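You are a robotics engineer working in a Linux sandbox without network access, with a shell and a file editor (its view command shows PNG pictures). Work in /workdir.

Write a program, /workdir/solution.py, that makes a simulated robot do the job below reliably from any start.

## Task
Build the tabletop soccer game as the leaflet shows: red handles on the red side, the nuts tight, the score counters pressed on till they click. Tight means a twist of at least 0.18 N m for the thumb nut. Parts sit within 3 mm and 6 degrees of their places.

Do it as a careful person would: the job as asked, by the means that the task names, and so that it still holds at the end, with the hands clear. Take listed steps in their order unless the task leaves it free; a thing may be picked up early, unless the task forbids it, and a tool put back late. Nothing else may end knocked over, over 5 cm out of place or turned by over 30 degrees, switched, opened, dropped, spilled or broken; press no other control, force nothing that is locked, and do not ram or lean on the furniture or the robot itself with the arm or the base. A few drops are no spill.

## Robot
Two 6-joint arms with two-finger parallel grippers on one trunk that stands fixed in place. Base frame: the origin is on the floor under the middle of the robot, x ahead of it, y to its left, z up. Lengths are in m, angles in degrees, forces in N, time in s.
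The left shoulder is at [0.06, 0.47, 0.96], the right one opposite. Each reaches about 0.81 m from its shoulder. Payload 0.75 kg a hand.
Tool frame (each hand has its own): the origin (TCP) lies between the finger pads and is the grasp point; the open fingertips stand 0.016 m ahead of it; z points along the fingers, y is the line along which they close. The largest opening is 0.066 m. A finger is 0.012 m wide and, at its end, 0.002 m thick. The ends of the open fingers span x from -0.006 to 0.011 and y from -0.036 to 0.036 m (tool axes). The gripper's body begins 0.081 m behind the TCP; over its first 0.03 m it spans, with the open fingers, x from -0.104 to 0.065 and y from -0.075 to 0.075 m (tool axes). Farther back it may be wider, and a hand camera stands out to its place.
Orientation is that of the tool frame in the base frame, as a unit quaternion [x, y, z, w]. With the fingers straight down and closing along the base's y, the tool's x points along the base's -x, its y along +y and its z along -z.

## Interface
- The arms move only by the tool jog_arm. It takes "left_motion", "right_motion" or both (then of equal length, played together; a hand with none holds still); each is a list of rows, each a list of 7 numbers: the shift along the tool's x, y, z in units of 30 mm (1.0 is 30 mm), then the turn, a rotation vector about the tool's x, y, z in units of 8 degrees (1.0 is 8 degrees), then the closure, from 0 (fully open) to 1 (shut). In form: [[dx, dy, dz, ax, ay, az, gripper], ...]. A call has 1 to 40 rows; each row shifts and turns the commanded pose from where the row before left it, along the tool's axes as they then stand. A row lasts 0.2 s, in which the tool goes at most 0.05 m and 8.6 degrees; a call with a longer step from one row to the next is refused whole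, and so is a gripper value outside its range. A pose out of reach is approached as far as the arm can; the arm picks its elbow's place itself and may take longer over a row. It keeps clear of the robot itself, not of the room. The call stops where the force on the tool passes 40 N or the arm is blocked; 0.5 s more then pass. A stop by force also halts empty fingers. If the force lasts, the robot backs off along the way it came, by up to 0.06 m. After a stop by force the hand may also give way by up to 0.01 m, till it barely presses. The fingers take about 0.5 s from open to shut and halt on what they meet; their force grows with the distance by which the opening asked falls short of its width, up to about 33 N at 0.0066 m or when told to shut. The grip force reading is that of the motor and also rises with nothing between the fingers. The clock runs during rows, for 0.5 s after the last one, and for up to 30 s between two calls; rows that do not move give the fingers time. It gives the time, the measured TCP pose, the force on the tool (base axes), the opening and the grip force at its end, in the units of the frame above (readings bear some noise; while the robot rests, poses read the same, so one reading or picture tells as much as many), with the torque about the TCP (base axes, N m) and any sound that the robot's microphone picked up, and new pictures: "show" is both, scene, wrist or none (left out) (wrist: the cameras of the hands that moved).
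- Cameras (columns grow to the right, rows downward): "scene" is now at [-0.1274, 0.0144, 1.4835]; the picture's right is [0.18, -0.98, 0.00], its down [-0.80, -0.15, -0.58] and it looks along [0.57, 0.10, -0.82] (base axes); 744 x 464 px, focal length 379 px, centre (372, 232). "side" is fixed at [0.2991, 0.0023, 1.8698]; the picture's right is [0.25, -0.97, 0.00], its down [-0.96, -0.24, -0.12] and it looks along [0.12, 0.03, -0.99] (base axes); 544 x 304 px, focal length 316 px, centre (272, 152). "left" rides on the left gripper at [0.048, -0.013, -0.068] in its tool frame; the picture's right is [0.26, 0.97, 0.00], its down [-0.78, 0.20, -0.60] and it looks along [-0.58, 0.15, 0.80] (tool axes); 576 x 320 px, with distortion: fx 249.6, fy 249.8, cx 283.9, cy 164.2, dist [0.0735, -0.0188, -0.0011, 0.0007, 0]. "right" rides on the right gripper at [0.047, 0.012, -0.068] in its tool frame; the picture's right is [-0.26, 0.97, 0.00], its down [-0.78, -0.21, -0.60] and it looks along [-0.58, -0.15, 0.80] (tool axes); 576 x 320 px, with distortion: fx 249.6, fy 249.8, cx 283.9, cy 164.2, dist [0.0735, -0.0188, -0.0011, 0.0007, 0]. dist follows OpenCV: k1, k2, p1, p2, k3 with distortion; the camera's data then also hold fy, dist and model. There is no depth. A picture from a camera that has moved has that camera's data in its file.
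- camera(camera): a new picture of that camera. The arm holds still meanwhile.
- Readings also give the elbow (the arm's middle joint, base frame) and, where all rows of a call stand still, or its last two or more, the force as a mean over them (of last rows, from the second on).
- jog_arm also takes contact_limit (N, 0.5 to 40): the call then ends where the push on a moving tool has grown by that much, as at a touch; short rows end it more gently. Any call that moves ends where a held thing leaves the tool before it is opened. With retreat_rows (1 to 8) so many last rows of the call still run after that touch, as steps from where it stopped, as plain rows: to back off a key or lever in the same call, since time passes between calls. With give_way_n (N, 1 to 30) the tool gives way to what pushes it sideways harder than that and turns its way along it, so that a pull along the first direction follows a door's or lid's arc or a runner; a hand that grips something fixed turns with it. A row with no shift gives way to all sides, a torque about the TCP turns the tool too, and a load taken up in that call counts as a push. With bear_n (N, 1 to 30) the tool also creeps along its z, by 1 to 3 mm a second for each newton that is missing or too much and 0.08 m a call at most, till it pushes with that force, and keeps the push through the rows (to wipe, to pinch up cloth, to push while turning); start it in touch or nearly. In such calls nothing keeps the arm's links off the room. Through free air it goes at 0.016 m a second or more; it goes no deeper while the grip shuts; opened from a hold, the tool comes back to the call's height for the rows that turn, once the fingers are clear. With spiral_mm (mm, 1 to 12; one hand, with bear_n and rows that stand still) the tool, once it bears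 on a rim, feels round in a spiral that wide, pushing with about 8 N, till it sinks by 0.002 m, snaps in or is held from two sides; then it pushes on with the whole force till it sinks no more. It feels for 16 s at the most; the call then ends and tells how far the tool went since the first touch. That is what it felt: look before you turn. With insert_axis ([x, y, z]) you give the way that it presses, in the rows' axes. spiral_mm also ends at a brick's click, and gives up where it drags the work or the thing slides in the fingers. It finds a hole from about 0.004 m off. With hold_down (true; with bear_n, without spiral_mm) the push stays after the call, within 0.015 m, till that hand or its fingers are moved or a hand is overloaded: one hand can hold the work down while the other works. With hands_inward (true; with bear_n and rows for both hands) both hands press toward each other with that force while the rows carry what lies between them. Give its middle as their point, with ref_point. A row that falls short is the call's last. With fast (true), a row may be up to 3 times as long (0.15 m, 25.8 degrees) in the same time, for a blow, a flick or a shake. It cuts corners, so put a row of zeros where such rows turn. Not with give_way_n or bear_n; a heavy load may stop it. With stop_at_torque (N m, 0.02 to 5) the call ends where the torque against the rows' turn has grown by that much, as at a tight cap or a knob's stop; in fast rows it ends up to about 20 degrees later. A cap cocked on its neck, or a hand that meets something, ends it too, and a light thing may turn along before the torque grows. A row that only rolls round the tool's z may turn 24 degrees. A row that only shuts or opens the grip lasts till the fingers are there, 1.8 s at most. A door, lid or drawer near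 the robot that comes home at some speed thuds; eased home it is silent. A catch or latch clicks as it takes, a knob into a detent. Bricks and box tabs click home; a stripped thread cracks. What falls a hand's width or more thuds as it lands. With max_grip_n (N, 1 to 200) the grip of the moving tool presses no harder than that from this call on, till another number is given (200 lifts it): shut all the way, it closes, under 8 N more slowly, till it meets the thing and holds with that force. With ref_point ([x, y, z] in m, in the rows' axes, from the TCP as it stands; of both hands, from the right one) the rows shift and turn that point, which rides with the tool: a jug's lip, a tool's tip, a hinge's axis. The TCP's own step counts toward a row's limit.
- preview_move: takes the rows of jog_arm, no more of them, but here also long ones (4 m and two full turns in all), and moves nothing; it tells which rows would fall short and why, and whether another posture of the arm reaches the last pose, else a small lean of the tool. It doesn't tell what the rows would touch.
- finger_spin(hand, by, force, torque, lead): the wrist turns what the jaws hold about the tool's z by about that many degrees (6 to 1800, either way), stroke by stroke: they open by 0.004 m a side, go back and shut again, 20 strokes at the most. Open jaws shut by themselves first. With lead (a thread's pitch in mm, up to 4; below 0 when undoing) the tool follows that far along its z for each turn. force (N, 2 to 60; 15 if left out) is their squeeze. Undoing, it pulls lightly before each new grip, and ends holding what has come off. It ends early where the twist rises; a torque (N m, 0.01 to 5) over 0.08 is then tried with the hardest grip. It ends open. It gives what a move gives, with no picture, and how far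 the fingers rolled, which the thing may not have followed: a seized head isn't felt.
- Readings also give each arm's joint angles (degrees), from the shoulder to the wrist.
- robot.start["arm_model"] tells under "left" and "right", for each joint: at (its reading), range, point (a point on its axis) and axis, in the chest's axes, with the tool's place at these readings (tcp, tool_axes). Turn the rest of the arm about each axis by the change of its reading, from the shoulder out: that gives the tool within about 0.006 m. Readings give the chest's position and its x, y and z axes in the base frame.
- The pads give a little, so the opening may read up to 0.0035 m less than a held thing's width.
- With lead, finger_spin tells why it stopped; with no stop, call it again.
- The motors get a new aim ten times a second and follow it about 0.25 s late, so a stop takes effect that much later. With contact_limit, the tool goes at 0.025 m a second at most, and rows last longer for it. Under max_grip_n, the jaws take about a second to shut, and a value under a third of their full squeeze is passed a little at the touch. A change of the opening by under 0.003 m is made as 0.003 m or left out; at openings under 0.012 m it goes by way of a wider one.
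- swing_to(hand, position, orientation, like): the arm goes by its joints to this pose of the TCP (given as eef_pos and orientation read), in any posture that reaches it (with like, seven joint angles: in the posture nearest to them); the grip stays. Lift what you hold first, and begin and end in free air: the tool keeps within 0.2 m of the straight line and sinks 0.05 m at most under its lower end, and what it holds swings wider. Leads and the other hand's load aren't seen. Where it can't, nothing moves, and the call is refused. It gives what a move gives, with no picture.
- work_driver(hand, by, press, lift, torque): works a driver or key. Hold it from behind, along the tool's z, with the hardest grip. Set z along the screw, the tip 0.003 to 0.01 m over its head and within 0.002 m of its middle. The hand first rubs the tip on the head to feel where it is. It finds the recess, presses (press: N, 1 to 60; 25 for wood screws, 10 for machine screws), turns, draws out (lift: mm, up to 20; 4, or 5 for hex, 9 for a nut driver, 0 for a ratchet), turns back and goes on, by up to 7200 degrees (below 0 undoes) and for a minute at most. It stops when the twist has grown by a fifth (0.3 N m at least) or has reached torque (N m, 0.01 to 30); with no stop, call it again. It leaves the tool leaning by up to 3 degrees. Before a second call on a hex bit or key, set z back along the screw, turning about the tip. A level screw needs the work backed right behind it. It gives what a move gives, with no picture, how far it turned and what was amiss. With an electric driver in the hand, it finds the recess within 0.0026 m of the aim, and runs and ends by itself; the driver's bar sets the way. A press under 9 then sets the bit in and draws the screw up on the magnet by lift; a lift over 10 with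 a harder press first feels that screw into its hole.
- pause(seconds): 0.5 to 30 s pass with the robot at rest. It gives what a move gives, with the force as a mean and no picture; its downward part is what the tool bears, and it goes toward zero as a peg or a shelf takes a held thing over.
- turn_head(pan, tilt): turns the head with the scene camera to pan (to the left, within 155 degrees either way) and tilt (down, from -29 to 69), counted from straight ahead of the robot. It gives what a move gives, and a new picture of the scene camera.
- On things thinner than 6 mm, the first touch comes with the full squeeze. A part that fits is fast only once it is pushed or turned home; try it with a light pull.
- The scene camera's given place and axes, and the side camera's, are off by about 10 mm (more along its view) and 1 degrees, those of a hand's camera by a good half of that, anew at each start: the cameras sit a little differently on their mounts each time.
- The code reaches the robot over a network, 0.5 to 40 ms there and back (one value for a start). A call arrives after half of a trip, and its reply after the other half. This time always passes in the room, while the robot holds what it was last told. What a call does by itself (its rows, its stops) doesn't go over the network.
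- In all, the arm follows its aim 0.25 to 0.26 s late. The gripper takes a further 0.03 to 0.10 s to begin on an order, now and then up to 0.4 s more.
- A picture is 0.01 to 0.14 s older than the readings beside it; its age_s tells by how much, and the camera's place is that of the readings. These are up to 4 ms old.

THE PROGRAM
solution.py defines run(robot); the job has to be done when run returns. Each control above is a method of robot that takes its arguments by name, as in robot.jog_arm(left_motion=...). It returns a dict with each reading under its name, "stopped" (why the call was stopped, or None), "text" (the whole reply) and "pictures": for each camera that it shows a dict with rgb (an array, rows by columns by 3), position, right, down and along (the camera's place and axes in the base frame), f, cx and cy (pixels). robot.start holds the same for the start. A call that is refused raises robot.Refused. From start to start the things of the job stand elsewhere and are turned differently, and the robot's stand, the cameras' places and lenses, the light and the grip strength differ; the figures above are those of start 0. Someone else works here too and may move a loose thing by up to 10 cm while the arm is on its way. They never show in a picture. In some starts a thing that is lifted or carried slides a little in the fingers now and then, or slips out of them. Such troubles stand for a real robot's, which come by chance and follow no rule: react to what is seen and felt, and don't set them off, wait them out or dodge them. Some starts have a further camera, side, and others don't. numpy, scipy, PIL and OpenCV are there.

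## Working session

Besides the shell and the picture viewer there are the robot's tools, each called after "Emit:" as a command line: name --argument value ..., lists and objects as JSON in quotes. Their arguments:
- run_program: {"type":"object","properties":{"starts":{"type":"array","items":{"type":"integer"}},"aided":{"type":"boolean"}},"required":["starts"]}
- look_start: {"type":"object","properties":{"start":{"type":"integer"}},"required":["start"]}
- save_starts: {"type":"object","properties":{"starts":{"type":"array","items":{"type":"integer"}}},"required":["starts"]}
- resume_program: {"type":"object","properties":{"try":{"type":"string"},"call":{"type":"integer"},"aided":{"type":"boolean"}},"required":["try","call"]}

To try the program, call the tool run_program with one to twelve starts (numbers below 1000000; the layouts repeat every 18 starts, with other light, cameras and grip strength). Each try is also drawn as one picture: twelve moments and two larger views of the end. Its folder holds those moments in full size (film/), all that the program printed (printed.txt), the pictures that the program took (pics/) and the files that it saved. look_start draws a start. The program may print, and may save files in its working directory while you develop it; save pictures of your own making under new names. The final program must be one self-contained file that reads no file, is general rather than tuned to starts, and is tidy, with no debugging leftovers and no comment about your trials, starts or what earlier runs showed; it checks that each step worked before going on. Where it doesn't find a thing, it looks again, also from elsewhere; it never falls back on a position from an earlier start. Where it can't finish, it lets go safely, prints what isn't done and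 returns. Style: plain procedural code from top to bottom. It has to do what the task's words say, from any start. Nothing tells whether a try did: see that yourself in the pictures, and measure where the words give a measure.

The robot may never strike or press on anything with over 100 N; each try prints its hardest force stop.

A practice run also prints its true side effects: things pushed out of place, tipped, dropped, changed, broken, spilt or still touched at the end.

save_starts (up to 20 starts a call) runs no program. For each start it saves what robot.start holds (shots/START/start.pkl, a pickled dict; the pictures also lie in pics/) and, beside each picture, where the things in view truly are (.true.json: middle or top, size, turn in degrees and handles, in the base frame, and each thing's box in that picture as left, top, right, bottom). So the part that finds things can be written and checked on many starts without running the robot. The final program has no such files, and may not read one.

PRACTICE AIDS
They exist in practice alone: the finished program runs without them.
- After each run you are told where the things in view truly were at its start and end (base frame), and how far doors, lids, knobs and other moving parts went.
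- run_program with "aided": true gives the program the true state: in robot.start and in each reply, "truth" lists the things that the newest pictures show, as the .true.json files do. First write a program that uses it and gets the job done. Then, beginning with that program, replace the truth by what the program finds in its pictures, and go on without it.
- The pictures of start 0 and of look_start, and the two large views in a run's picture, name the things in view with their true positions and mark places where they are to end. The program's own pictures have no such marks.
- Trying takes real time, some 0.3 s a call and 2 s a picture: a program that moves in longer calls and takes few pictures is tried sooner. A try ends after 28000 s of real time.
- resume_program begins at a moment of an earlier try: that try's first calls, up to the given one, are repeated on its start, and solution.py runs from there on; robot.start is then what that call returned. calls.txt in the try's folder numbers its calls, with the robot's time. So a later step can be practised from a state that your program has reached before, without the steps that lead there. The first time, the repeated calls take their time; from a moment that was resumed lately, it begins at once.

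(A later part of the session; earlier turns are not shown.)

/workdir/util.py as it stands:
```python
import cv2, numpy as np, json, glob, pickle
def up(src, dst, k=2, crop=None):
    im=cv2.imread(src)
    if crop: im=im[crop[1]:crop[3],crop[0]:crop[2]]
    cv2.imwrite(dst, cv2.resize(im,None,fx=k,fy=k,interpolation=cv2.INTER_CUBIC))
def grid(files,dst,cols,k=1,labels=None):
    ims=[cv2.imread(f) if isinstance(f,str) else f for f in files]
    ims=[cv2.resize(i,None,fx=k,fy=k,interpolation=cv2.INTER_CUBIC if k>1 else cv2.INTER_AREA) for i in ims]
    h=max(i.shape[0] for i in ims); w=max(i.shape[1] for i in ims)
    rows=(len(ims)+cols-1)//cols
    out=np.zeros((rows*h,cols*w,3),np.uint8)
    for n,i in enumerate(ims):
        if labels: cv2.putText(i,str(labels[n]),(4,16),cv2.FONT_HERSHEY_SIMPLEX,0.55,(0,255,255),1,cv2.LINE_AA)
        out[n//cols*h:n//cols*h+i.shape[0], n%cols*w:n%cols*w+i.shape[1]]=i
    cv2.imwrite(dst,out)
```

```bash
cd /workdir; ls runs/003_start1 runs/003_start1/*/; cat runs/003_start1/calls.txt | cut -c1-250; head -30 runs/003_start1/printed.txt; python3 -c "
from util import *
f=sorted(glob.glob('runs/003_start1/pics/*right.png'))
print(f)
grid([cv2.imread(x)[::-1,::-1].copy() for x in f[1:7]],'v/a.png',2,1.6)
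"
```

```text
runs/003_start1:
calls.txt
film
film.png
pics
printed.txt
solution.py

runs/003_start1/film/:
00_0s.png
01_0s.png
02_6s.png
03_6s.png
04_11s.png
05_11s.png
06_17s.png
07_17s.png
08_18s.png
09_18s.png
10_18s.png
11_18s.png

runs/003_start1/pics/:
000_left.json
000_left.png
000_right.json
000_right.png
000_scene.json
000_scene.png
000_side.json
000_side.png
001_left.json
001_left.png
006_right.json
006_right.png
007_right.json
007_right.png
008_right.json
008_right.png
009_right.json
009_right.png
011_right.json
011_right.png
012_right.json
012_right.png
013_right.json
013_right.png
015_scene.json
015_scene.png
1 3.4 s jog_arm
2 4.1 s jog_arm
3 4.8 s jog_arm
4 5.6 s jog_arm
5 7.5 s jog_arm
6 9.2 s jog_arm
7 10.2 s jog_arm
8 11.0 s jog_arm
9 12.3 s jog_arm
10 13.7 s jog_arm
11 16.8 s jog_arm
12 18.0 s turn_head
13 18.1 s preview_move
dict_keys(['stopped', 'text', 'clock', 'left_eef_pos', 'left_orientation', 'left_ft_force', 'left_wrist_torque', 'left_opening', 'left_grasp_force', 'left_joint angles', 'left_elbow', 'right_eef_pos', 'right_orientation', 'right_ft_force', 'right_wrist_torque', 'right_opening', 'right_grasp_force', 'right_joint angles', 'right_elbow', 'chest position', 'chest axes', 'head pan, tilt', 'truth', 'pictures', 'arm_model'])
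go left err mm [ 1.2 -1.4 -5. ] rot [-0.8   1.15 -0.34] None 3.4 [3.1, 0.1, -2.2] [-7.3, -21.1, 0.0, 114.3, 0.7, 88.0, -7.6]
clock: 3.4
left_eef_pos: [0.3012, 0.4986, 1.045]
left_orientation: [0.003, 1.0, -0.007, -0.01]
left_ft_force: [3.1, 0.1, -2.2]
left_wrist_torque: [0.05, -0.1, 0.04]
left_opening: 0.066
left_grasp_force: 0.1
left_joint angles: [-7.3, -21.1, 0.0, 114.3, 0.7, 88.0, -7.6]
left_elbow: [0.0078, 0.4631, 1.261]
right_eef_pos: [0.4582, -0.3511, 0.9876]
right_orientation: [0.0, 1.0, -0.002, -0.005]
right_ft_force: [-2.6, 0.1, -1.5]
right_wrist_torque: [0.07, -0.09, 0.03]
right_opening: 0.066
right_grasp_force: 0.1
right_joint angles: [16.6, 12.4, 0.0, 87.8, 0.0, 80.5, 16.5]
right_elbow: [0.177, -0.435, 1.24]
left joints allow a turn about the tool's z of: [160.0, -180.0]
chest position: [-0.0002, 0.0001, 0.96]
chest axes: [[1.0, 0.0, 0.0], [0.0, 1.0, 0.0], [0.0, 0.0, 1.0]]
head pan, tilt: [13.7, 56.3]
zero right err mm [ 0.  -0.1  0.1] rot [0. 0. 0.] None 4.1 [-1.1, -0.3, -0.8] [16.6, 12.4, 0.0, 87.7, 0.0, 80.5, 16.5]
zero right err mm [ 0.  -0.1  0.1] rot [0. 0. 0.] None 4.8 [-1.6, -0.2, -1.0] [16.6, 12.4, 0.0, 87.7, 0.0, 80.6, 16.5]
zero right err mm [ 0.  -0.1  0.1] rot [0. 0. 0.] None 5.6 [-1.0, 0.0, -1.2] [16.6, 12.4, 0.0, 87.7, 0.0, 80.6, 16.5]
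go right err mm [-1.5 -4.3 -2.2] rot [-0.34  0.44 -0.39] None 7.5 [-4.7, -5.4, -0.3] [46.8, 17.8, 0.0, 89.1, -43.5, 48.7, 69.4]
go right err mm [-0.8  6.2  3.6] rot [ 0.1  -0.18  0.66] None 9.2 [-11.6, -8.5, -3.9] [35.9, 44.5, 0.0, 43.1, -29.3, 56.7, 43.7]
go right err mm [-26.4   9.4  11.6] rot [ 0.36 -0.54  0.03] None 10.2 [-8.2, -4.9, -1.2] [32.1, 58.5, 0.0, 18.8, -24.6, 63.9, 35.2]
go right err mm [  8.9 -66.5   5.1] rot [ 0.   -0.07 -7.89] None 11.0 [-4.4, -2.9, 0.2] [33.2, 61.3, 0.0, 14.3, -23.6, 65.7, 33.2]
['runs/003_start1/pics/000_right.png', 'runs/003_start1/pics/006_right.png', 'runs/003_start1/pics/007_right.png', 'runs/003_start1/pics/008_right.png', 'runs/003_start1/pics/009_right.png', 'runs/003_start1/pics/011_right.png', 'runs/003_start1/pics/012_right.png', 'runs/003_start1/pics/013_right.png']
```

View /workdir/v/a.png

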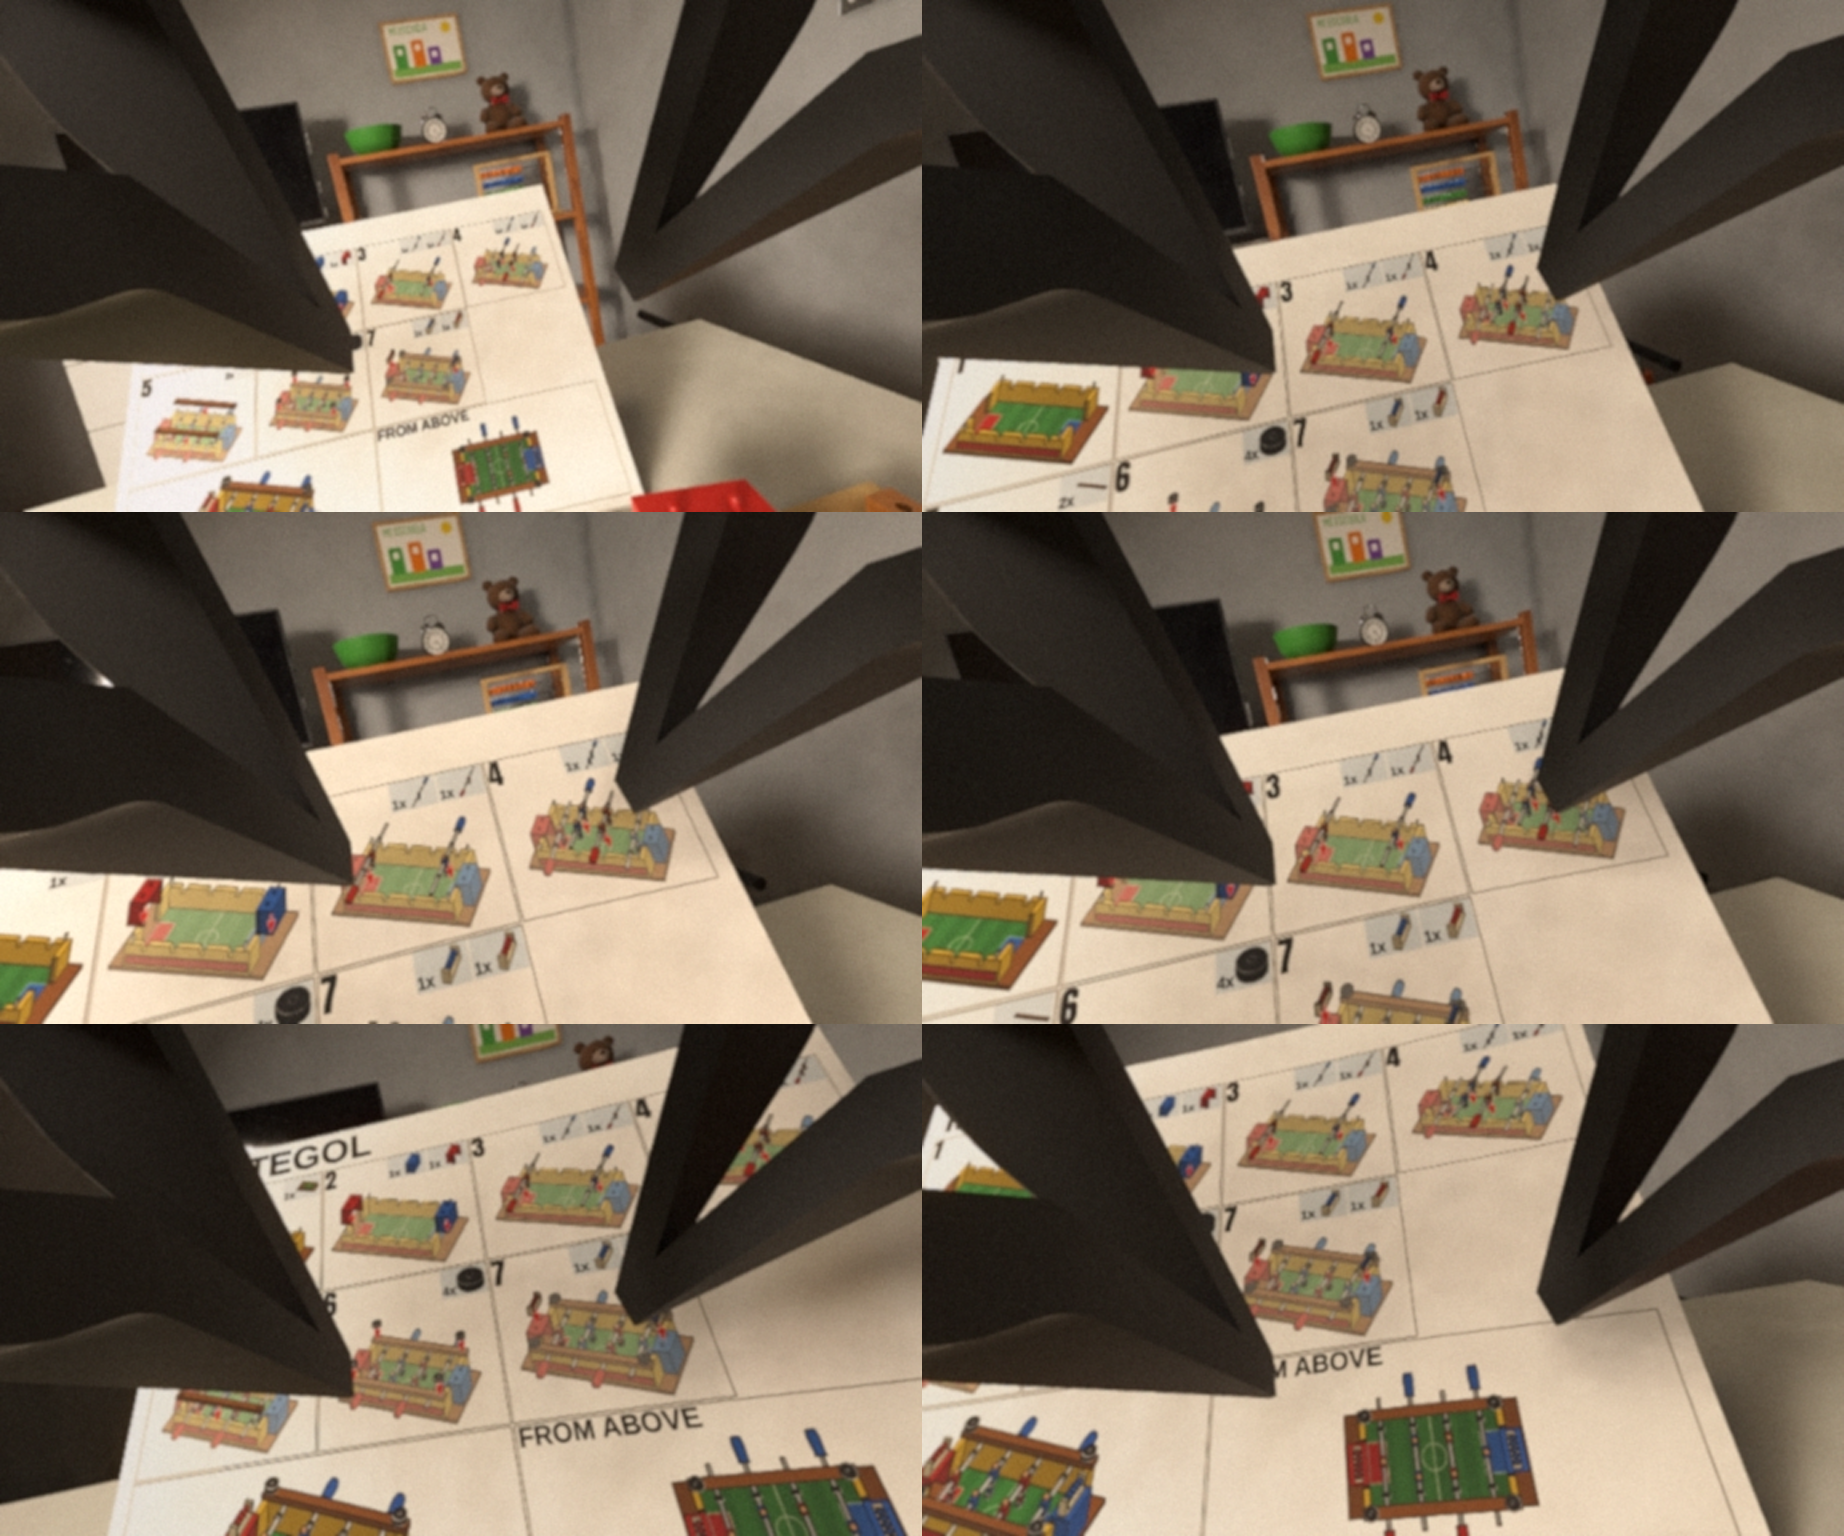

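```bash
cd /workdir; python3 -c "
from util import *
grid([f'shots/{i}/pics/000_right.png' for i in range(18)],'v/a.png',3,1,labels=range(18))
for i in range(18):
    s=pickle.load(open(f'shots/{i}/start.pkl','rb'))
    o=[]
    for c in ('left','right'):
        p=s['pictures'][c]
        from scipy.spatial.transform import Rotation as Rot
        R=Rot.from_quat(s[c+'_orientation']).as_matrix()
        g=cv2.cvtColor(p['rgb'],cv2.COLOR_RGB2GRAY).astype(np.float32)
        gx=np.hypot(cv2.Sobel(g,-1,1,0),cv2.Sobel(g,-1,0,1))/8
        o.append((np.round(R.T@(p['position']-s[c+'_eef_pos'])*1000,1).tolist(),np.round(R.T@p['along'],3).tolist(),p['f'],p['cx'],p['cy'],round(float(p['dist'][0]),3),int(np.percentile(gx,99.7))))
    print(i,*o,s['pictures']['scene']['f'],'side' in s['pictures'],s['arm_model']['left']['point'][1])
"
```

```text
0 ([46.8, -13.2, -68.4], [-0.577, 0.152, 0.802], 249.6, 283.9, 164.2, 0.073, 51) ([47.5, 12.1, -67.8], [-0.576, -0.152, 0.803], 249.6, 283.9, 164.2, 0.073, 68) 378.8 True [0.06, 0.47, 0.0]
1 ([47.6, -11.3, -68.7], [-0.577, 0.153, 0.802], 249.6, 283.9, 164.2, 0.073, 74) ([47.3, 12.9, -67.7], [-0.578, -0.152, 0.802], 249.6, 283.9, 164.2, 0.073, 49) 363.5 True [0.06, 0.47, 0.0]
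2 ([48.1, -11.8, -68.3], [-0.578, 0.152, 0.802], 249.6, 283.9, 164.2, 0.073, 62) ([47.3, 12.9, -67.6], [-0.576, -0.154, 0.803], 249.6, 283.9, 164.2, 0.073, 69) 325.6 True [0.06, 0.47, 0.0]
3 ([48.2, -13.0, -68.5], [-0.576, 0.153, 0.803], 249.6, 283.9, 164.2, 0.073, 65) ([47.6, 12.9, -67.8], [-0.577, -0.154, 0.802], 249.6, 283.9, 164.2, 0.073, 53) 338.2 True [0.06, 0.47, 0.0]
4 ([47.8, -12.0, -68.1], [-0.574, 0.151, 0.805], 249.6, 283.9, 164.2, 0.073, 84) ([47.0, 13.1, -67.6], [-0.575, -0.156, 0.804], 249.6, 283.9, 164.2, 0.073, 66) 303.8 True [0.06, 0.47, 0.0]
5 ([47.2, -11.4, -68.4], [-0.579, 0.151, 0.801], 249.6, 283.9, 164.2, 0.073, 57) ([47.1, 12.4, -67.7], [-0.577, -0.156, 0.802], 249.6, 283.9, 164.2, 0.073, 44) 338.5 True [0.06, 0.47, 0.0]
6 ([47.9, -13.5, -68.5], [-0.578, 0.153, 0.802], 249.6, 283.9, 164.2, 0.073, 52) ([48.0, 12.6, -68.1], [-0.576, -0.152, 0.803], 249.6, 283.9, 164.2, 0.073, 57) 307.7 True [0.06, 0.47, 0.0]
7 ([46.6, -11.9, -68.5], [-0.575, 0.152, 0.804], 249.6, 283.9, 164.2, 0.073, 78) ([47.2, 12.5, -67.8], [-0.575, -0.154, 0.804], 249.6, 283.9, 164.2, 0.073, 60) 336.9 True [0.06, 0.47, 0.0]
8 ([46.3, -12.9, -68.7], [-0.577, 0.153, 0.802], 249.6, 283.9, 164.2, 0.073, 48) ([47.7, 12.3, -67.4], [-0.577, -0.155, 0.802], 249.6, 283.9, 164.2, 0.073, 76) 363.4 True [0.06, 0.47, 0.0]
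9 ([48.4, -11.3, -68.5], [-0.576, 0.153, 0.803], 249.6, 283.9, 164.2, 0.073, 42) ([47.2, 12.9, -67.6], [-0.577, -0.153, 0.802], 249.6, 283.9, 164.2, 0.073, 51) 312.8 True [0.06, 0.47, 0.0]
10 ([48.2, -13.2, -68.5], [-0.576, 0.151, 0.804], 249.6, 283.9, 164.2, 0.073, 76) ([47.7, 12.6, -67.8], [-0.576, -0.153, 0.803], 249.6, 283.9, 164.2, 0.073, 71) 362.5 True [0.06, 0.47, 0.0]
11 ([47.4, -11.8, -68.2], [-0.577, 0.153, 0.802], 249.6, 283.9, 164.2, 0.073, 76) ([47.3, 12.5, -67.7], [-0.577, -0.153, 0.802], 249.6, 283.9, 164.2, 0.073, 50) 340.4 True [0.06, 0.47, 0.0]
12 ([48.3, -11.7, -68.5], [-0.577, 0.154, 0.802], 249.6, 283.9, 164.2, 0.073, 83) ([47.6, 12.8, -67.7], [-0.576, -0.153, 0.803], 249.6, 283.9, 164.2, 0.073, 43) 361.6 True [0.06, 0.47, 0.0]
13 ([47.1, -11.7, -68.3], [-0.577, 0.153, 0.802], 249.6, 283.9, 164.2, 0.073, 53) ([47.6, 12.4, -67.7], [-0.578, -0.152, 0.802], 249.6, 283.9, 164.2, 0.073, 51) 295.2 True [0.06, 0.47, 0.0]
14 ([43.3, -11.9, -64.3], [-0.576, 0.154, 0.803], 249.6, 283.9, 164.2, 0.073, 89) ([47.3, 12.2, -67.5], [-0.576, -0.155, 0.803], 249.6, 283.9, 164.2, 0.073, 76) 305.2 True [0.06, 0.47, 0.0]
15 ([46.9, -11.6, -68.1], [-0.578, 0.153, 0.802], 249.6, 283.9, 164.2, 0.073, 52) ([47.3, 12.6, -67.9], [-0.577, -0.151, 0.803], 249.6, 283.9, 164.2, 0.073, 50) 314.7 True [0.06, 0.47, 0.0]
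16 ([46.4, -12.2, -68.3], [-0.577, 0.154, 0.802], 249.6, 283.9, 164.2, 0.073, 63) ([47.3, 12.1, -67.7], [-0.575, -0.152, 0.804], 249.6, 283.9, 164.2, 0.073, 50) 341.5 True [0.06, 0.47, 0.0]
17 ([46.8, -13.2, -68.5], [-0.577, 0.152, 0.802], 249.6, 283.9, 164.2, 0.073, 68) ([47.6, 12.3, -67.7], [-0.576, -0.153, 0.803], 249.6, 283.9, 164.2, 0.073, 72) 303.3 True [0.06, 0.47, 0.0]
```

View /workdir/v/a.png

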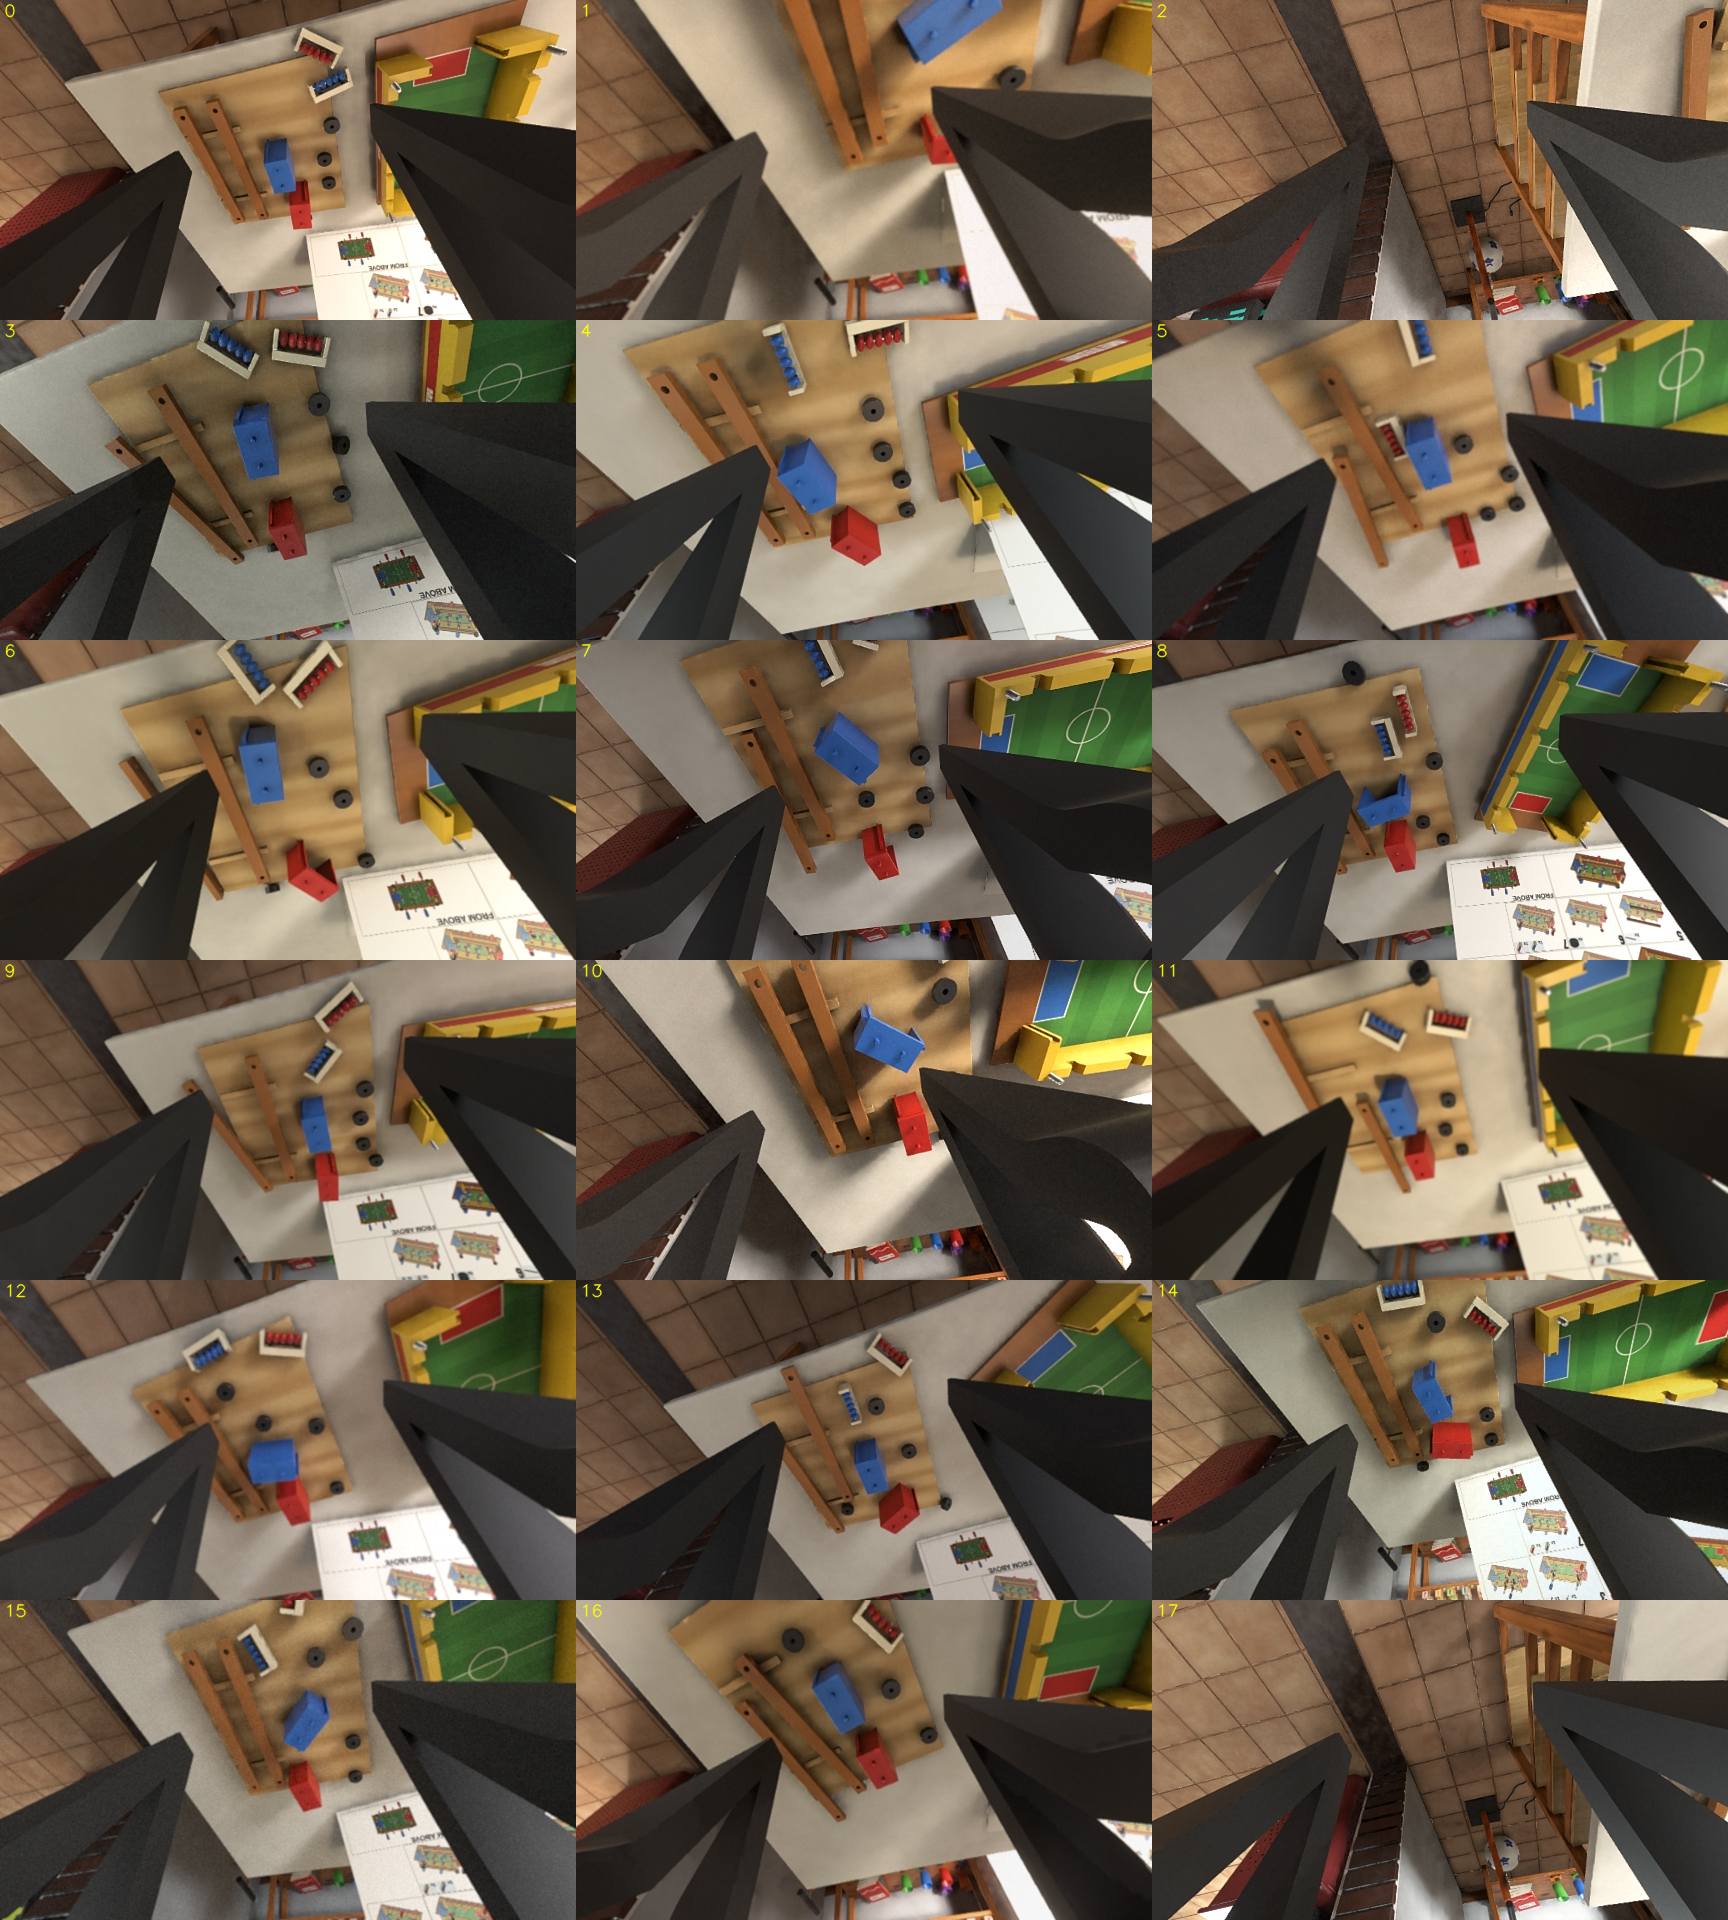

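```bash
cd /workdir; cat > probe_lib.py <<'E'
import numpy as np, pickle, time
from scipy.spatial.transform import Rotation as Rot
def tool(yaw=0,tilt=0,toward=0):
    R=np.diag([-1.,1,-1])
    R=Rot.from_euler('z',yaw,degrees=True).as_matrix()@R
    a=np.radians(toward)
    ax=np.array([np.sin(a),-np.cos(a),0])
    return Rot.from_rotvec(ax*np.radians(tilt)).as_matrix()@R
def pose(r,h):
    return np.array(r[h+'_eef_pos']),Rot.from_quat(r[h+'_orientation']).as_matrix()
def rows_to(p0,R0,p1,R1,g,step=0.03,turn=7):
    rv=Rot.from_matrix(R0.T@R1).as_rotvec()
    n=int(max(1,np.ceil(np.linalg.norm(p1-p0)/step),np.ceil(np.degrees(np.linalg.norm(rv))/turn)))
    out=[];R=R0
    for i in range(n):
        out.append(list(R.T@(p1-p0)/n/0.03)+list(np.degrees(rv)/n/8)+[g])
        R=R@Rot.from_rotvec(rv/n).as_matrix()
    return out
def rx(a): return Rot.from_euler('x',a,degrees=True).as_matrix()
def ry(a): return Rot.from_euler('y',a,degrees=True).as_matrix()
def rz(a): return Rot.from_euler('z',a,degrees=True).as_matrix()
SH={'left':np.array([.06,.47,.96]),'right':np.array([.06,-.47,.96])}
def ik(h,p,R):
    s=1 if h=='right' else -1
    w=p-0.2*R[:,2]-SH[h]
    az=np.degrees(np.arctan2(w[1],w[0])); d=np.linalg.norm(w)
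    a,b=np.hypot(.06,.3),.3
    if d>a+b-1e-4: return None
    el=np.degrees(np.arccos(w[2]/d))
    u=el-np.degrees(np.arccos((a*a+d*d-b*b)/(2*a*d)))
    f=el+np.degrees(np.arccos((b*b+d*d-a*a)/(2*b*d)))
    j2=u-11.31; j4=f-j2
    M=(rz(az)@ry(f)).T@R
    j5,j6,j7=Rot.from_matrix(M).as_euler('ZYZ',degrees=True)
    return np.array([s*az,j2,j4,s*j5,j6,s*j7])
class P:
    def __init__(s,robot):
        s.robot=robot; s.r=robot.start; s.cmd={h:pose(s.r,h) for h in SH}; s.log=[]; s.g={h:0 for h in SH}
    def rep(s,tag,h):
        p,R=s.cmd[h]; r=s.r
        q,Q=pose(r,h)
        print(len(s.log),tag,h,np.round(p,3),'err',np.round((q-p)*1000,1),'rot',np.round(np.degrees(Rot.from_matrix(Q@R.T).as_rotvec()),2),r['stopped'],r['clock'],r[h+'_ft_force'],r[h+'_joint angles'])
        s.log.append((tag,h,p,R,r))
    def go(s,h,p,R,g=None,show='wrist',hold=2,**k):
        if g is not None: s.g[h]=g
        g=s.g[h]
        p=np.array(p,float)
        j=ik(h,p,R)
        if j is None or j[1]>69 or j[2]<17: print('unreachable',p); return
        p0,R0=s.cmd[h]
        rows=rows_to(p0,R0,p,R,g)+[[0]*6+[g]]*hold
        kw={h+'_motion':rows}
        if show: kw['show']=show
        s.r=s.robot.jog_arm(**kw,**k)
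        s.cmd[h]=(p,R)
        s.rep('go',h)
        if s.r['stopped'] or 'short' in s.r['text']: print(s.r['text'][:300]); s.cmd[h]=pose(s.r,h)
    def view(s,h,target,dist,yaw,tilt,ray=(-.25,0,.97),g=None):
        R=tool(yaw,tilt,yaw)
        d=np.array(ray); d=d/np.linalg.norm(d)
        c=np.array([.047,.012 if h=='right' else -.012,-.068])
        s.go(h,np.array(target)-R@(c+d*dist),R,g)
    def save(s):
        pickle.dump(s.log,open('log.pkl','wb'))
E
cat > main.py <<'E'
def run(robot):
    a=P(robot)
    for h in SH: print(ik(h,*a.cmd[h]),robot.start[h+'_joint angles'])
    a.go('left',[0.3,0.5,1.05],tool(0))
    h='right'
    a.go(h,[0.4,-0.25,1.0],tool(30,20,30))
    # box
    for t,d,y,ti in [((.543,.033,.77),.36,45,35),((.543,.033,.77),.30,35,45),((.53,-.1,.79),.2,45,30),((.53,-.1,.79),.2,75,45),((.53,-.1,.79),.17,90,55),((.45,-.08,.81),.14,45,35),((.46,.0,.80),.16,20,50),((.46,.0,.80),.2,0,55),((.59,-.1,.81),.15,55,45)]:
        a.view(h,t,d,y,ti)
    a.go(h,[0.4,-0.25,0.95],tool(0,20,0))
    # goal
    for t,d,y,ti in [((.505,-.28,.79),.16,0,0),((.505,-.28,.79),.16,-40,40),((.505,-.28,.79),.16,0,45),((.505,-.28,.79),.16,50,45)]:
        a.view(h,t,d,y,ti)
    a.go(h,[0.4,-0.25,0.95],tool(0,20,0))
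    for t,d,y,ti in [((.372,-.254,.756),.13,0,0),((.372,-.254,.756),.13,0,40),((.372,-.254,.756),.13,60,40),((.422,-.194,.756),.13,60,0),((.422,-.194,.756),.13,0,40),((.363,-.342,.751),.12,0,30),((.482,-.202,.755),.12,30,0),((.482,-.202,.755),.12,30,40),((.41,-.37,.76),.13,0,20)]:
        a.view(h,t,d,y,ti)
    a.go(h,[0.4,-0.4,1.05],tool(0,0,0))
    h='left'
    for t,d,y,ti in [((.51,.33,.79),.3,0,15),((.51,.271,.79),.2,-60,30),((.45,.271,.79),.17,0,40),((.51,.271,.79),.15,-30,0),((.596,.476,.774),.25,0,20),((.56,.17,.79),.2,-45,30),((.56,.17,.79),.2,-80,50),((.543,.033,.77),.34,-45,30)]:
        a.view(h,t,d,y,ti)
    a.go('left',[0.3,0.5,1.05],tool(0))
    a.r=robot.turn_head(pan=0,tilt=45); a.rep('head',h)
    a.save()
E
cat probe_lib.py main.py > solution.py
```

```text
(no output)
```

Emit:
run_program --starts '[10]' --aided true

```text
start 10: the program ran to its end; ended at 78 s after 37 calls; force stops 0; side effects: none; picture: runs/004_start10/film.png
truly, at the start (base frame, m): soccer game box middle [0.543, 0.033, 0.784], turned -99.0 degrees; red keeper rod middle [0.511, 0.326, 0.787], turned -91.0 degrees; blue striker rod middle [0.596, 0.476, 0.774], turned -63.0 degrees; red striker rod middle [0.51, 0.271, 0.787], turned -91.0 degrees; blue keeper rod middle [0.512, 0.378, 0.787], turned -91.0 degrees; red goal middle [0.643, -0.274, 0.783], turned -90.0 degrees; top rail middle [0.535, -0.348, 0.762], turned 0.0 degrees; blue goal middle [0.505, -0.28, 0.783], turned 137.0 degrees; top rail middle [0.535, -0.402, 0.762], turned 0.0 degrees; red score counter middle [0.422, -0.194, 0.756], turned -85.0 degrees; thumb nut middle [0.706, -0.22, 0.752], turned -15.0 degrees; thumb nut middle [0.603, -0.204, 0.755], turned -135.0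 degrees; blue score counter middle [0.372, -0.254, 0.756], turned 175.0 degrees; thumb nut middle [0.363, -0.342, 0.751], turned -78.0 degrees; thumb nut middle [0.482, -0.202, 0.755], turned 158.0 degrees; soccer parts board middle [0.535, -0.3, 0.748], turned -90.0 degrees
truly, at the end (base frame, m): soccer game box middle [0.543, 0.033, 0.784], turned -99.0 degrees; red keeper rod middle [0.511, 0.326, 0.787], turned -91.0 degrees; blue striker rod middle [0.596, 0.476, 0.774], turned -63.0 degrees; red striker rod middle [0.51, 0.271, 0.787], turned -91.0 degrees; blue keeper rod middle [0.512, 0.378, 0.787], turned -91.0 degrees; red goal middle [0.643, -0.274, 0.783], turned -90.0 degrees; top rail middle [0.535, -0.35, 0.762], turned 1.0 degrees; blue goal middle [0.5, -0.301, 0.783], turned 153.0 degrees; top rail middle [0.535, -0.402, 0.762], turned 0.0 degrees; red score counter middle [0.422, -0.194, 0.756], turned -86.0 degrees; thumb nut middle [0.706, -0.22, 0.752], turned -15.0 degrees; thumb nut middle [0.603, -0.204, 0.755], turned -135.0 degrees; blue score counter middle [0.372, -0.254, 0.756], turned 176.0 degrees; thumb nut middle [0.363, -0.342, 0.751], turned -78.0 degrees; thumb nut middle [0.482, -0.202, 0.755], turned 158.0 degrees; soccer parts board middle [0.535, -0.3, 0.748], turned -90.0 degrees
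go right [ 0.354 -0.354  0.801] err [4.9 3.3 1.3] rot [-0.06 -0.38  0.22] None 43.4 [4.0, 3.3, -4.3] [31.1, 8.8, 0.0, 146.4, -97.0, 15.1, 124.5]
23 go right [ 0.503 -0.204  0.803] err [3.2 0.5 9.9] rot [ 0.21 -0.78 -0.2 ] None 46.0 [-7.8, -5.2, 0.4] [31.0, 42.4, 0.0, 73.1, -0.2, 63.8, 1.3]
24 go right [ 0.472 -0.221  0.803] err [ 4.5  3.5 -5.8] rot [-2.54  4.36  0.14] None 47.7 [5.0, 4.7, -5.1] [31.5, 27.3, 0.0, 115.3, -18.1, 2.5, 19.1]
clock: 47.7
left_eef_pos: [0.3, 0.5002, 1.0477]
left_orientation: [0.0, 1.0, -0.01, -0.003]
left_ft_force: [0.4, 0.4, -0.5]
left_wrist_torque: [0.0, -0.01, 0.04]
left_opening: 0.0659
left_grasp_force: 0.0
left_joint angles: [-8.0, -21.8, 0.0, 114.3, 1.1, 88.0, -8.1]
left_elbow: [0.004, 0.4621, 1.260
25 go right [ 0.404 -0.382  0.819] err [2.  2.3 3.4] rot [ 1.02 -0.73  0.18] None 50.1 [4.9, 2.3, -4.5] [17.5, 8.9, 0.0, 133.5, -16.7, 18.2, 32.5]
26 go right [ 0.4  -0.4   1.05] err [-5.2 -2.8  5.2] rot [ 0.92 -1.15 -0.11] None 52.6 [-3.1, 0.6, -3.7] [10.9, -4.2, 0.0, 95.8, 0.7, 87.2, 11.0]
27 go left [0.425 0.342 0.998] err [-2.5  1.3 -0.2] rot [-0.83  0.75  0.12] None 54.9 [-4.9, 1.9, -1.7] [21.6, -2.6, 0.0, 106.3, -5.0, 62.8, 23.5]
28 go left [0.488 0.334 0.897] err [-3.  -1.8  0.6] rot [-0.91  0.27  0.09] None 57.7 [-7.1, 0.4, 0.5] [7.5, 13.8, 0.0, 110.0, 36.8, 43.1, -76.8]
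29 go left [0.391 0.283 0.867] err [ 2.2 -3.9  6.2] rot [-1.26 -0.75 -0.22] None 60.6 [1.0, -0.1, 2.0] [42.6, 4.6, 0.0, 135.4, -75.6, 26.2, 109.2]
30 go left [0.524 0.277 0.867] err [-2.1 -2.3 -0.4] rot [-0.89  0.24 -0.02] None 63.1 [-9.1, 2.9, -0.1] [22.6, 34.9, 0.0, 75.6, 1.0, 69.4, -7.8]
31 go left [0.522 0.488 0.932] err [ -0.5  -3.1 -14.1] rot [-1.39  1.81 -0.01] None 65.7 [8.0, -0.5, -0.3] [-2.7, 13.7, 0.0, 101.9, 3.0, 46.3, -4.3]
32 go left [0.522 0.225 0.897] err [-4.1 -0.   1.6] rot [-0.55  0.74 -0.15] None 68.4 [-6.7, 3.0, 0.5] [23.9, 21.3, 0.0, 97.8, 19.9, 34.6, -34.8]
33 go left [0.555 0.269 0.869] err [-3.8 -3.6  0.4] rot [-0.45  0.6  -0.18] None 70.6 [-7.5, 1.0, 1.5] [6.5, 35.8, 0.0, 89.3, 61.5, 57.6, -110.0]
34 go left [0.436 0.157 0.977] err [ -1.4   2.  -13.4] rot [0.57 1.69 0.02] None 72.9 [-0.2, 1.0, -4.1] [38.1, 10.2, 0.0, 100.3, 6.0, 41.5, -10.2]
35 go left [0.3  0.5  1.05] err [-0.3 -1.2 -7.1] rot [-1.6   1.26 -0.11] None 76.4 [-0.1, -0.6, -4.7] [-8.0, -21.2, 0.0, 114.8, 1.4, 87.8, -8.2]
36 head left [0.3  0.5  1.05] err [-0.1 -1.1 -6.7] rot [-1.6   1.15 -0.11] None 77.5 [-0.1, -0.1, -3.7] [-8.0, -21.2, 0.0, 114.7, 1.4, 87.9, -8.2]
```

```bash
cd /workdir; grep -E "^[0-9]+ (go|head)|^\[|unreach" runs/004_start10/printed.txt | head -28| cut -c1-200; ls runs/004_start10; python3 -c "
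from util import *
L=pickle.load(open('runs/004_start10/log.pkl','rb'))
print(L[24][4]['text'][-600:])
im=lambda i:L[i][4]['pictures'][L[i][1]]['rgb'][::-1,::-1,::-1].copy()
grid([im(i) for i in range(2,10)],'v/a.png',2,1.6,labels=range(2,10))
"
```

```text
[ 6.05069764e+01  1.76524877e+01  6.17247069e+01 -4.00528957e-02
[ 2.15601863e+01  1.25936274e+01  8.08477308e+01 -4.47656314e-02
0 go left [0.3  0.5  1.05] err [ 0.9 -0.1 -0.8] rot [-1.15  0.23 -0.11] None 3.8 [2.8, -0.5, 2.7] [-7.9, -21.7, 0.0, 114.0, 1.0, 88.1, -8.1]
1 go right [ 0.4  -0.25  1.  ] err [ 1.6 -0.3 -5.9] rot [-0.77  0.85 -0.31] None 5.9 [7.0, 3.8, 1.1] [33.5, -1.4, 0.0, 106.6, -1.9, 56.1, 4.5]
2 go right [ 0.413 -0.114  0.975] err [-1.9 -3.7  2.3] rot [-0.56 -0.1  -0.18] None 7.8 [-3.9, -4.6, 0.2] [45.4, 8.5, 0.0, 102.3, -1.2, 34.6, 1.2]
3 go right [ 0.405 -0.078  0.908] err [ 3.9 -0.8  8.2] rot [ 0.19 -0.93 -0.41] None 9.4 [0.1, 0.2, 2.9] [53.4, 16.7, 0.0, 109.2, -54.3, 16.8, 66.2]
4 go right [ 0.492 -0.155  0.897] err [-2.2  0.3  2.7] rot [-0.28 -0.23 -0.04] None 11.1 [-6.4, -3.4, -0.2] [34.4, 22.6, 0.0, 95.5, 9.3, 32.7, -17.3]
5 go right [ 0.518 -0.191  0.877] err [-1.7  0.4  3.7] rot [-0.34 -0.36  0.05] None 13.1 [-6.6, -2.4, 1.5] [18.9, 28.9, 0.0, 96.0, 58.6, 43.1, -97.0]
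6 go right [ 0.542 -0.177  0.849] err [-0.7  0.6  3.1] rot [ 0.02 -0.15  0.11] None 14.6 [-8.4, -2.3, 1.1] [15.2, 43.7, 0.0, 80.4, 65.8, 59.9, -113.0]
7 go right [ 0.438 -0.109  0.872] err [ -1.   -4.6 -16. ] rot [-1.73  1.22 -0.23] None 17.1 [1.7, 0.7, -4.4] [43.2, 23.8, 0.0, 104.6, 1.5, 18.7, -3.0]
8 go right [ 0.406 -0.033  0.861] err [ 1.5 -3.2  1.9] rot [-0.1  -0.49 -0.26] None 19.1 [-2.1, -5.5, 1.7] [62.1, 31.0, 0.0, 99.7, -77.7, 32.3, 105.5]
9 go right [ 0.355 -0.012  0.87 ] err [ 2.8 -2.6  2.4] rot [-0.46 -0.54 -0.11] None 20.6 [-2.4, -8.3, 1.6] [73.7, 38.0, 0.0, 87.6, -67.4, 59.1, 113.6]
10 go right [ 0.572 -0.146  0.871] err [-72.   39.6 -16.3] rot [  0.08  -2.34 -17.15] None 22.8 [0.2, -1.0, -0.6] [40.7, 29.9, 0.0, 101.5, -55.9, 3.9, 56.6]
11 go right [ 0.4  -0.25  0.95] err [0.7 2.9 3.7] rot [ 0.6  -0.17 -0.13] None 25.1 [3.1, 3.2, -2.1] [39.1, 2.7, 0.0, 110.0, -15.5, 52.1, 47.1]
12 go right [ 0.512 -0.292  0.877] err [ 0.   3.6 14.7] rot [ 1.26 -1.26  0.11] None 27.0 [-8.6, -3.8, -0.5] [21.6, 29.4, 0.0, 80.3, 0.8, 68.7, 21.1]
13 go right [ 0.459 -0.257  0.861] err [ 5.8  3.6 17.8] rot [ 1.85 -1.44 -0.14] None 29.6 [-0.6, -1.5, 2.6] [44.2, 24.5, 0.0, 101.3, -48.2, 58.2, 113.1]
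14 go right [ 0.449 -0.292  0.856] err [3.6 4.3 4.8] rot [ 0.72 -0.28  0.05] None 31.7 [4.6, 4.6, -3.2] [35.9, 12.9, 0.0, 129.4, -94.2, 24.3, 121.9]
15 go right [ 0.478 -0.331  0.856] err [-13.6  26.5   3.9] rot [ -0.07  -0.47 -28.27] None 33.1 [3.1, 2.1, -5.4] [22.6, 11.3, 0.0, 132.4, -175.2, 9.1, 175.6]
16 go right [ 0.4  -0.25  0.95] err [ 58.9 -55.9 -88.1] rot [  4.04 -23.43  20.51] None 33.9 [0.1, 0.2, -5.4] [23.2, 10.1, 0.0, 132.4, -163.9, 6.3, 165.5]
17 go right [ 0.387 -0.266  0.814] err [ 68.8 -38.5  46.1] rot [  7.3  -41.69  19.2 ] None 34.6 [0.9, 1.2, -4.3] [23.9, 10.0, 0.0, 132.2, -148.4, 4.9, 151.2]
18 go right [ 0.346 -0.266  0.81 ] err [ 7.8  4.  14.6] rot [ 1.02 -1.94 -0.12] None 36.6 [1.1, -1.4, 1.9] [52.0, 12.6, 0.0, 140.2, -93.7, 31.2, 138.4]
19 go right [ 0.369 -0.283  0.81 ] err [-6.4 12.1  5. ] rot [ -0.4   -1.13 -26.57] None 38.4 [2.7, 3.2, -6.9] [34.1, 11.1, 0.0, 145.9, -175.8, 17.6, 175.7]
20 go right [ 0.44  -0.187  0.814] err [-72.3 -76.9   0. ] rot [ 25.62 -25.84 -22.69] None 39.1 [-2.7, -0.1, -3.4] [34.1, 11.2, 0.0, 141.9, -175.9, 9.1, 173.3]
21 go right [ 0.396 -0.206  0.81 ] err [ 4.9 -0.1  9. ] rot [ 0.55 -1.11 -0.17] None 41.3 [-2.4, -4.9, 2.5] [51.4, 21.7, 0.0, 123.8, -80.5, 31.1, 122.6]
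22 go right [ 0.354 -0.354  0.801] err [4.9 3.3 1.3] rot [-0.06 -0.38  0.22] None 43.4 [4.0, 3.3, -4.3] [31.1, 8.8, 0.0, 146.4, -97.0, 15.1, 124.5]
23 go right [ 0.503 -0.204  0.803] err [3.2 0.5 9.9] rot [ 0.21 -0.78 -0.2 ] None 46.0 [-7.8, -5.2, 0.4] [31.0, 42.4, 0.0, 73.1, -0.2, 63.8, 1.3]
24 go right [ 0.472 -0.221  0.803] err [ 4.5  3.5 -5.8] rot [-2.54  4.36  0.14] None 47.7 [5.0, 4.7, -5.1] [31.5, 27.3, 0.0, 115.3, -18.1, 2.5, 19.1]
25 go right [ 0.404 -0.382  0.819] err [2.  2.3 3.4] rot [ 1.02 -0.73  0.18] None 50.1 [4.9, 2.3, -4.5] [17.5, 8.9, 0.0, 133.5, -16.7, 18.2, 32.5]
calls.txt
film
film.png
log.pkl
pics
printed.txt
solution.py
on: [-0.248, 0.921, 0.078, 0.29]
right_ft_force: [5.0, 4.7, -5.1]
right_wrist_torque: [-0.09, 0.09, -0.03]
right_opening: 0.0659
right_grasp_force: 0.1
right_joint angles: [31.5, 27.3, 0.0, 115.3, -18.1, 2.5, 19.1]
right_elbow: [0.222, -0.3709, 1.1992]
right hand out of reach, approached as far as the arm can: row 6 (row 6: the arm can't take that pose from this posture; short by 0.004 m and 4.0 degrees)
right joints allow a turn about the tool's z of: [180.0, -220.0]
chest position: [0.0001, 0.0, 0.96]
chest axes: [[1.0, 0.0, 0.0], [0.0, 1.0, 0.0], [0.0, 0.0, 1.0]]
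head pan, tilt: [5.2, 41.8]
```

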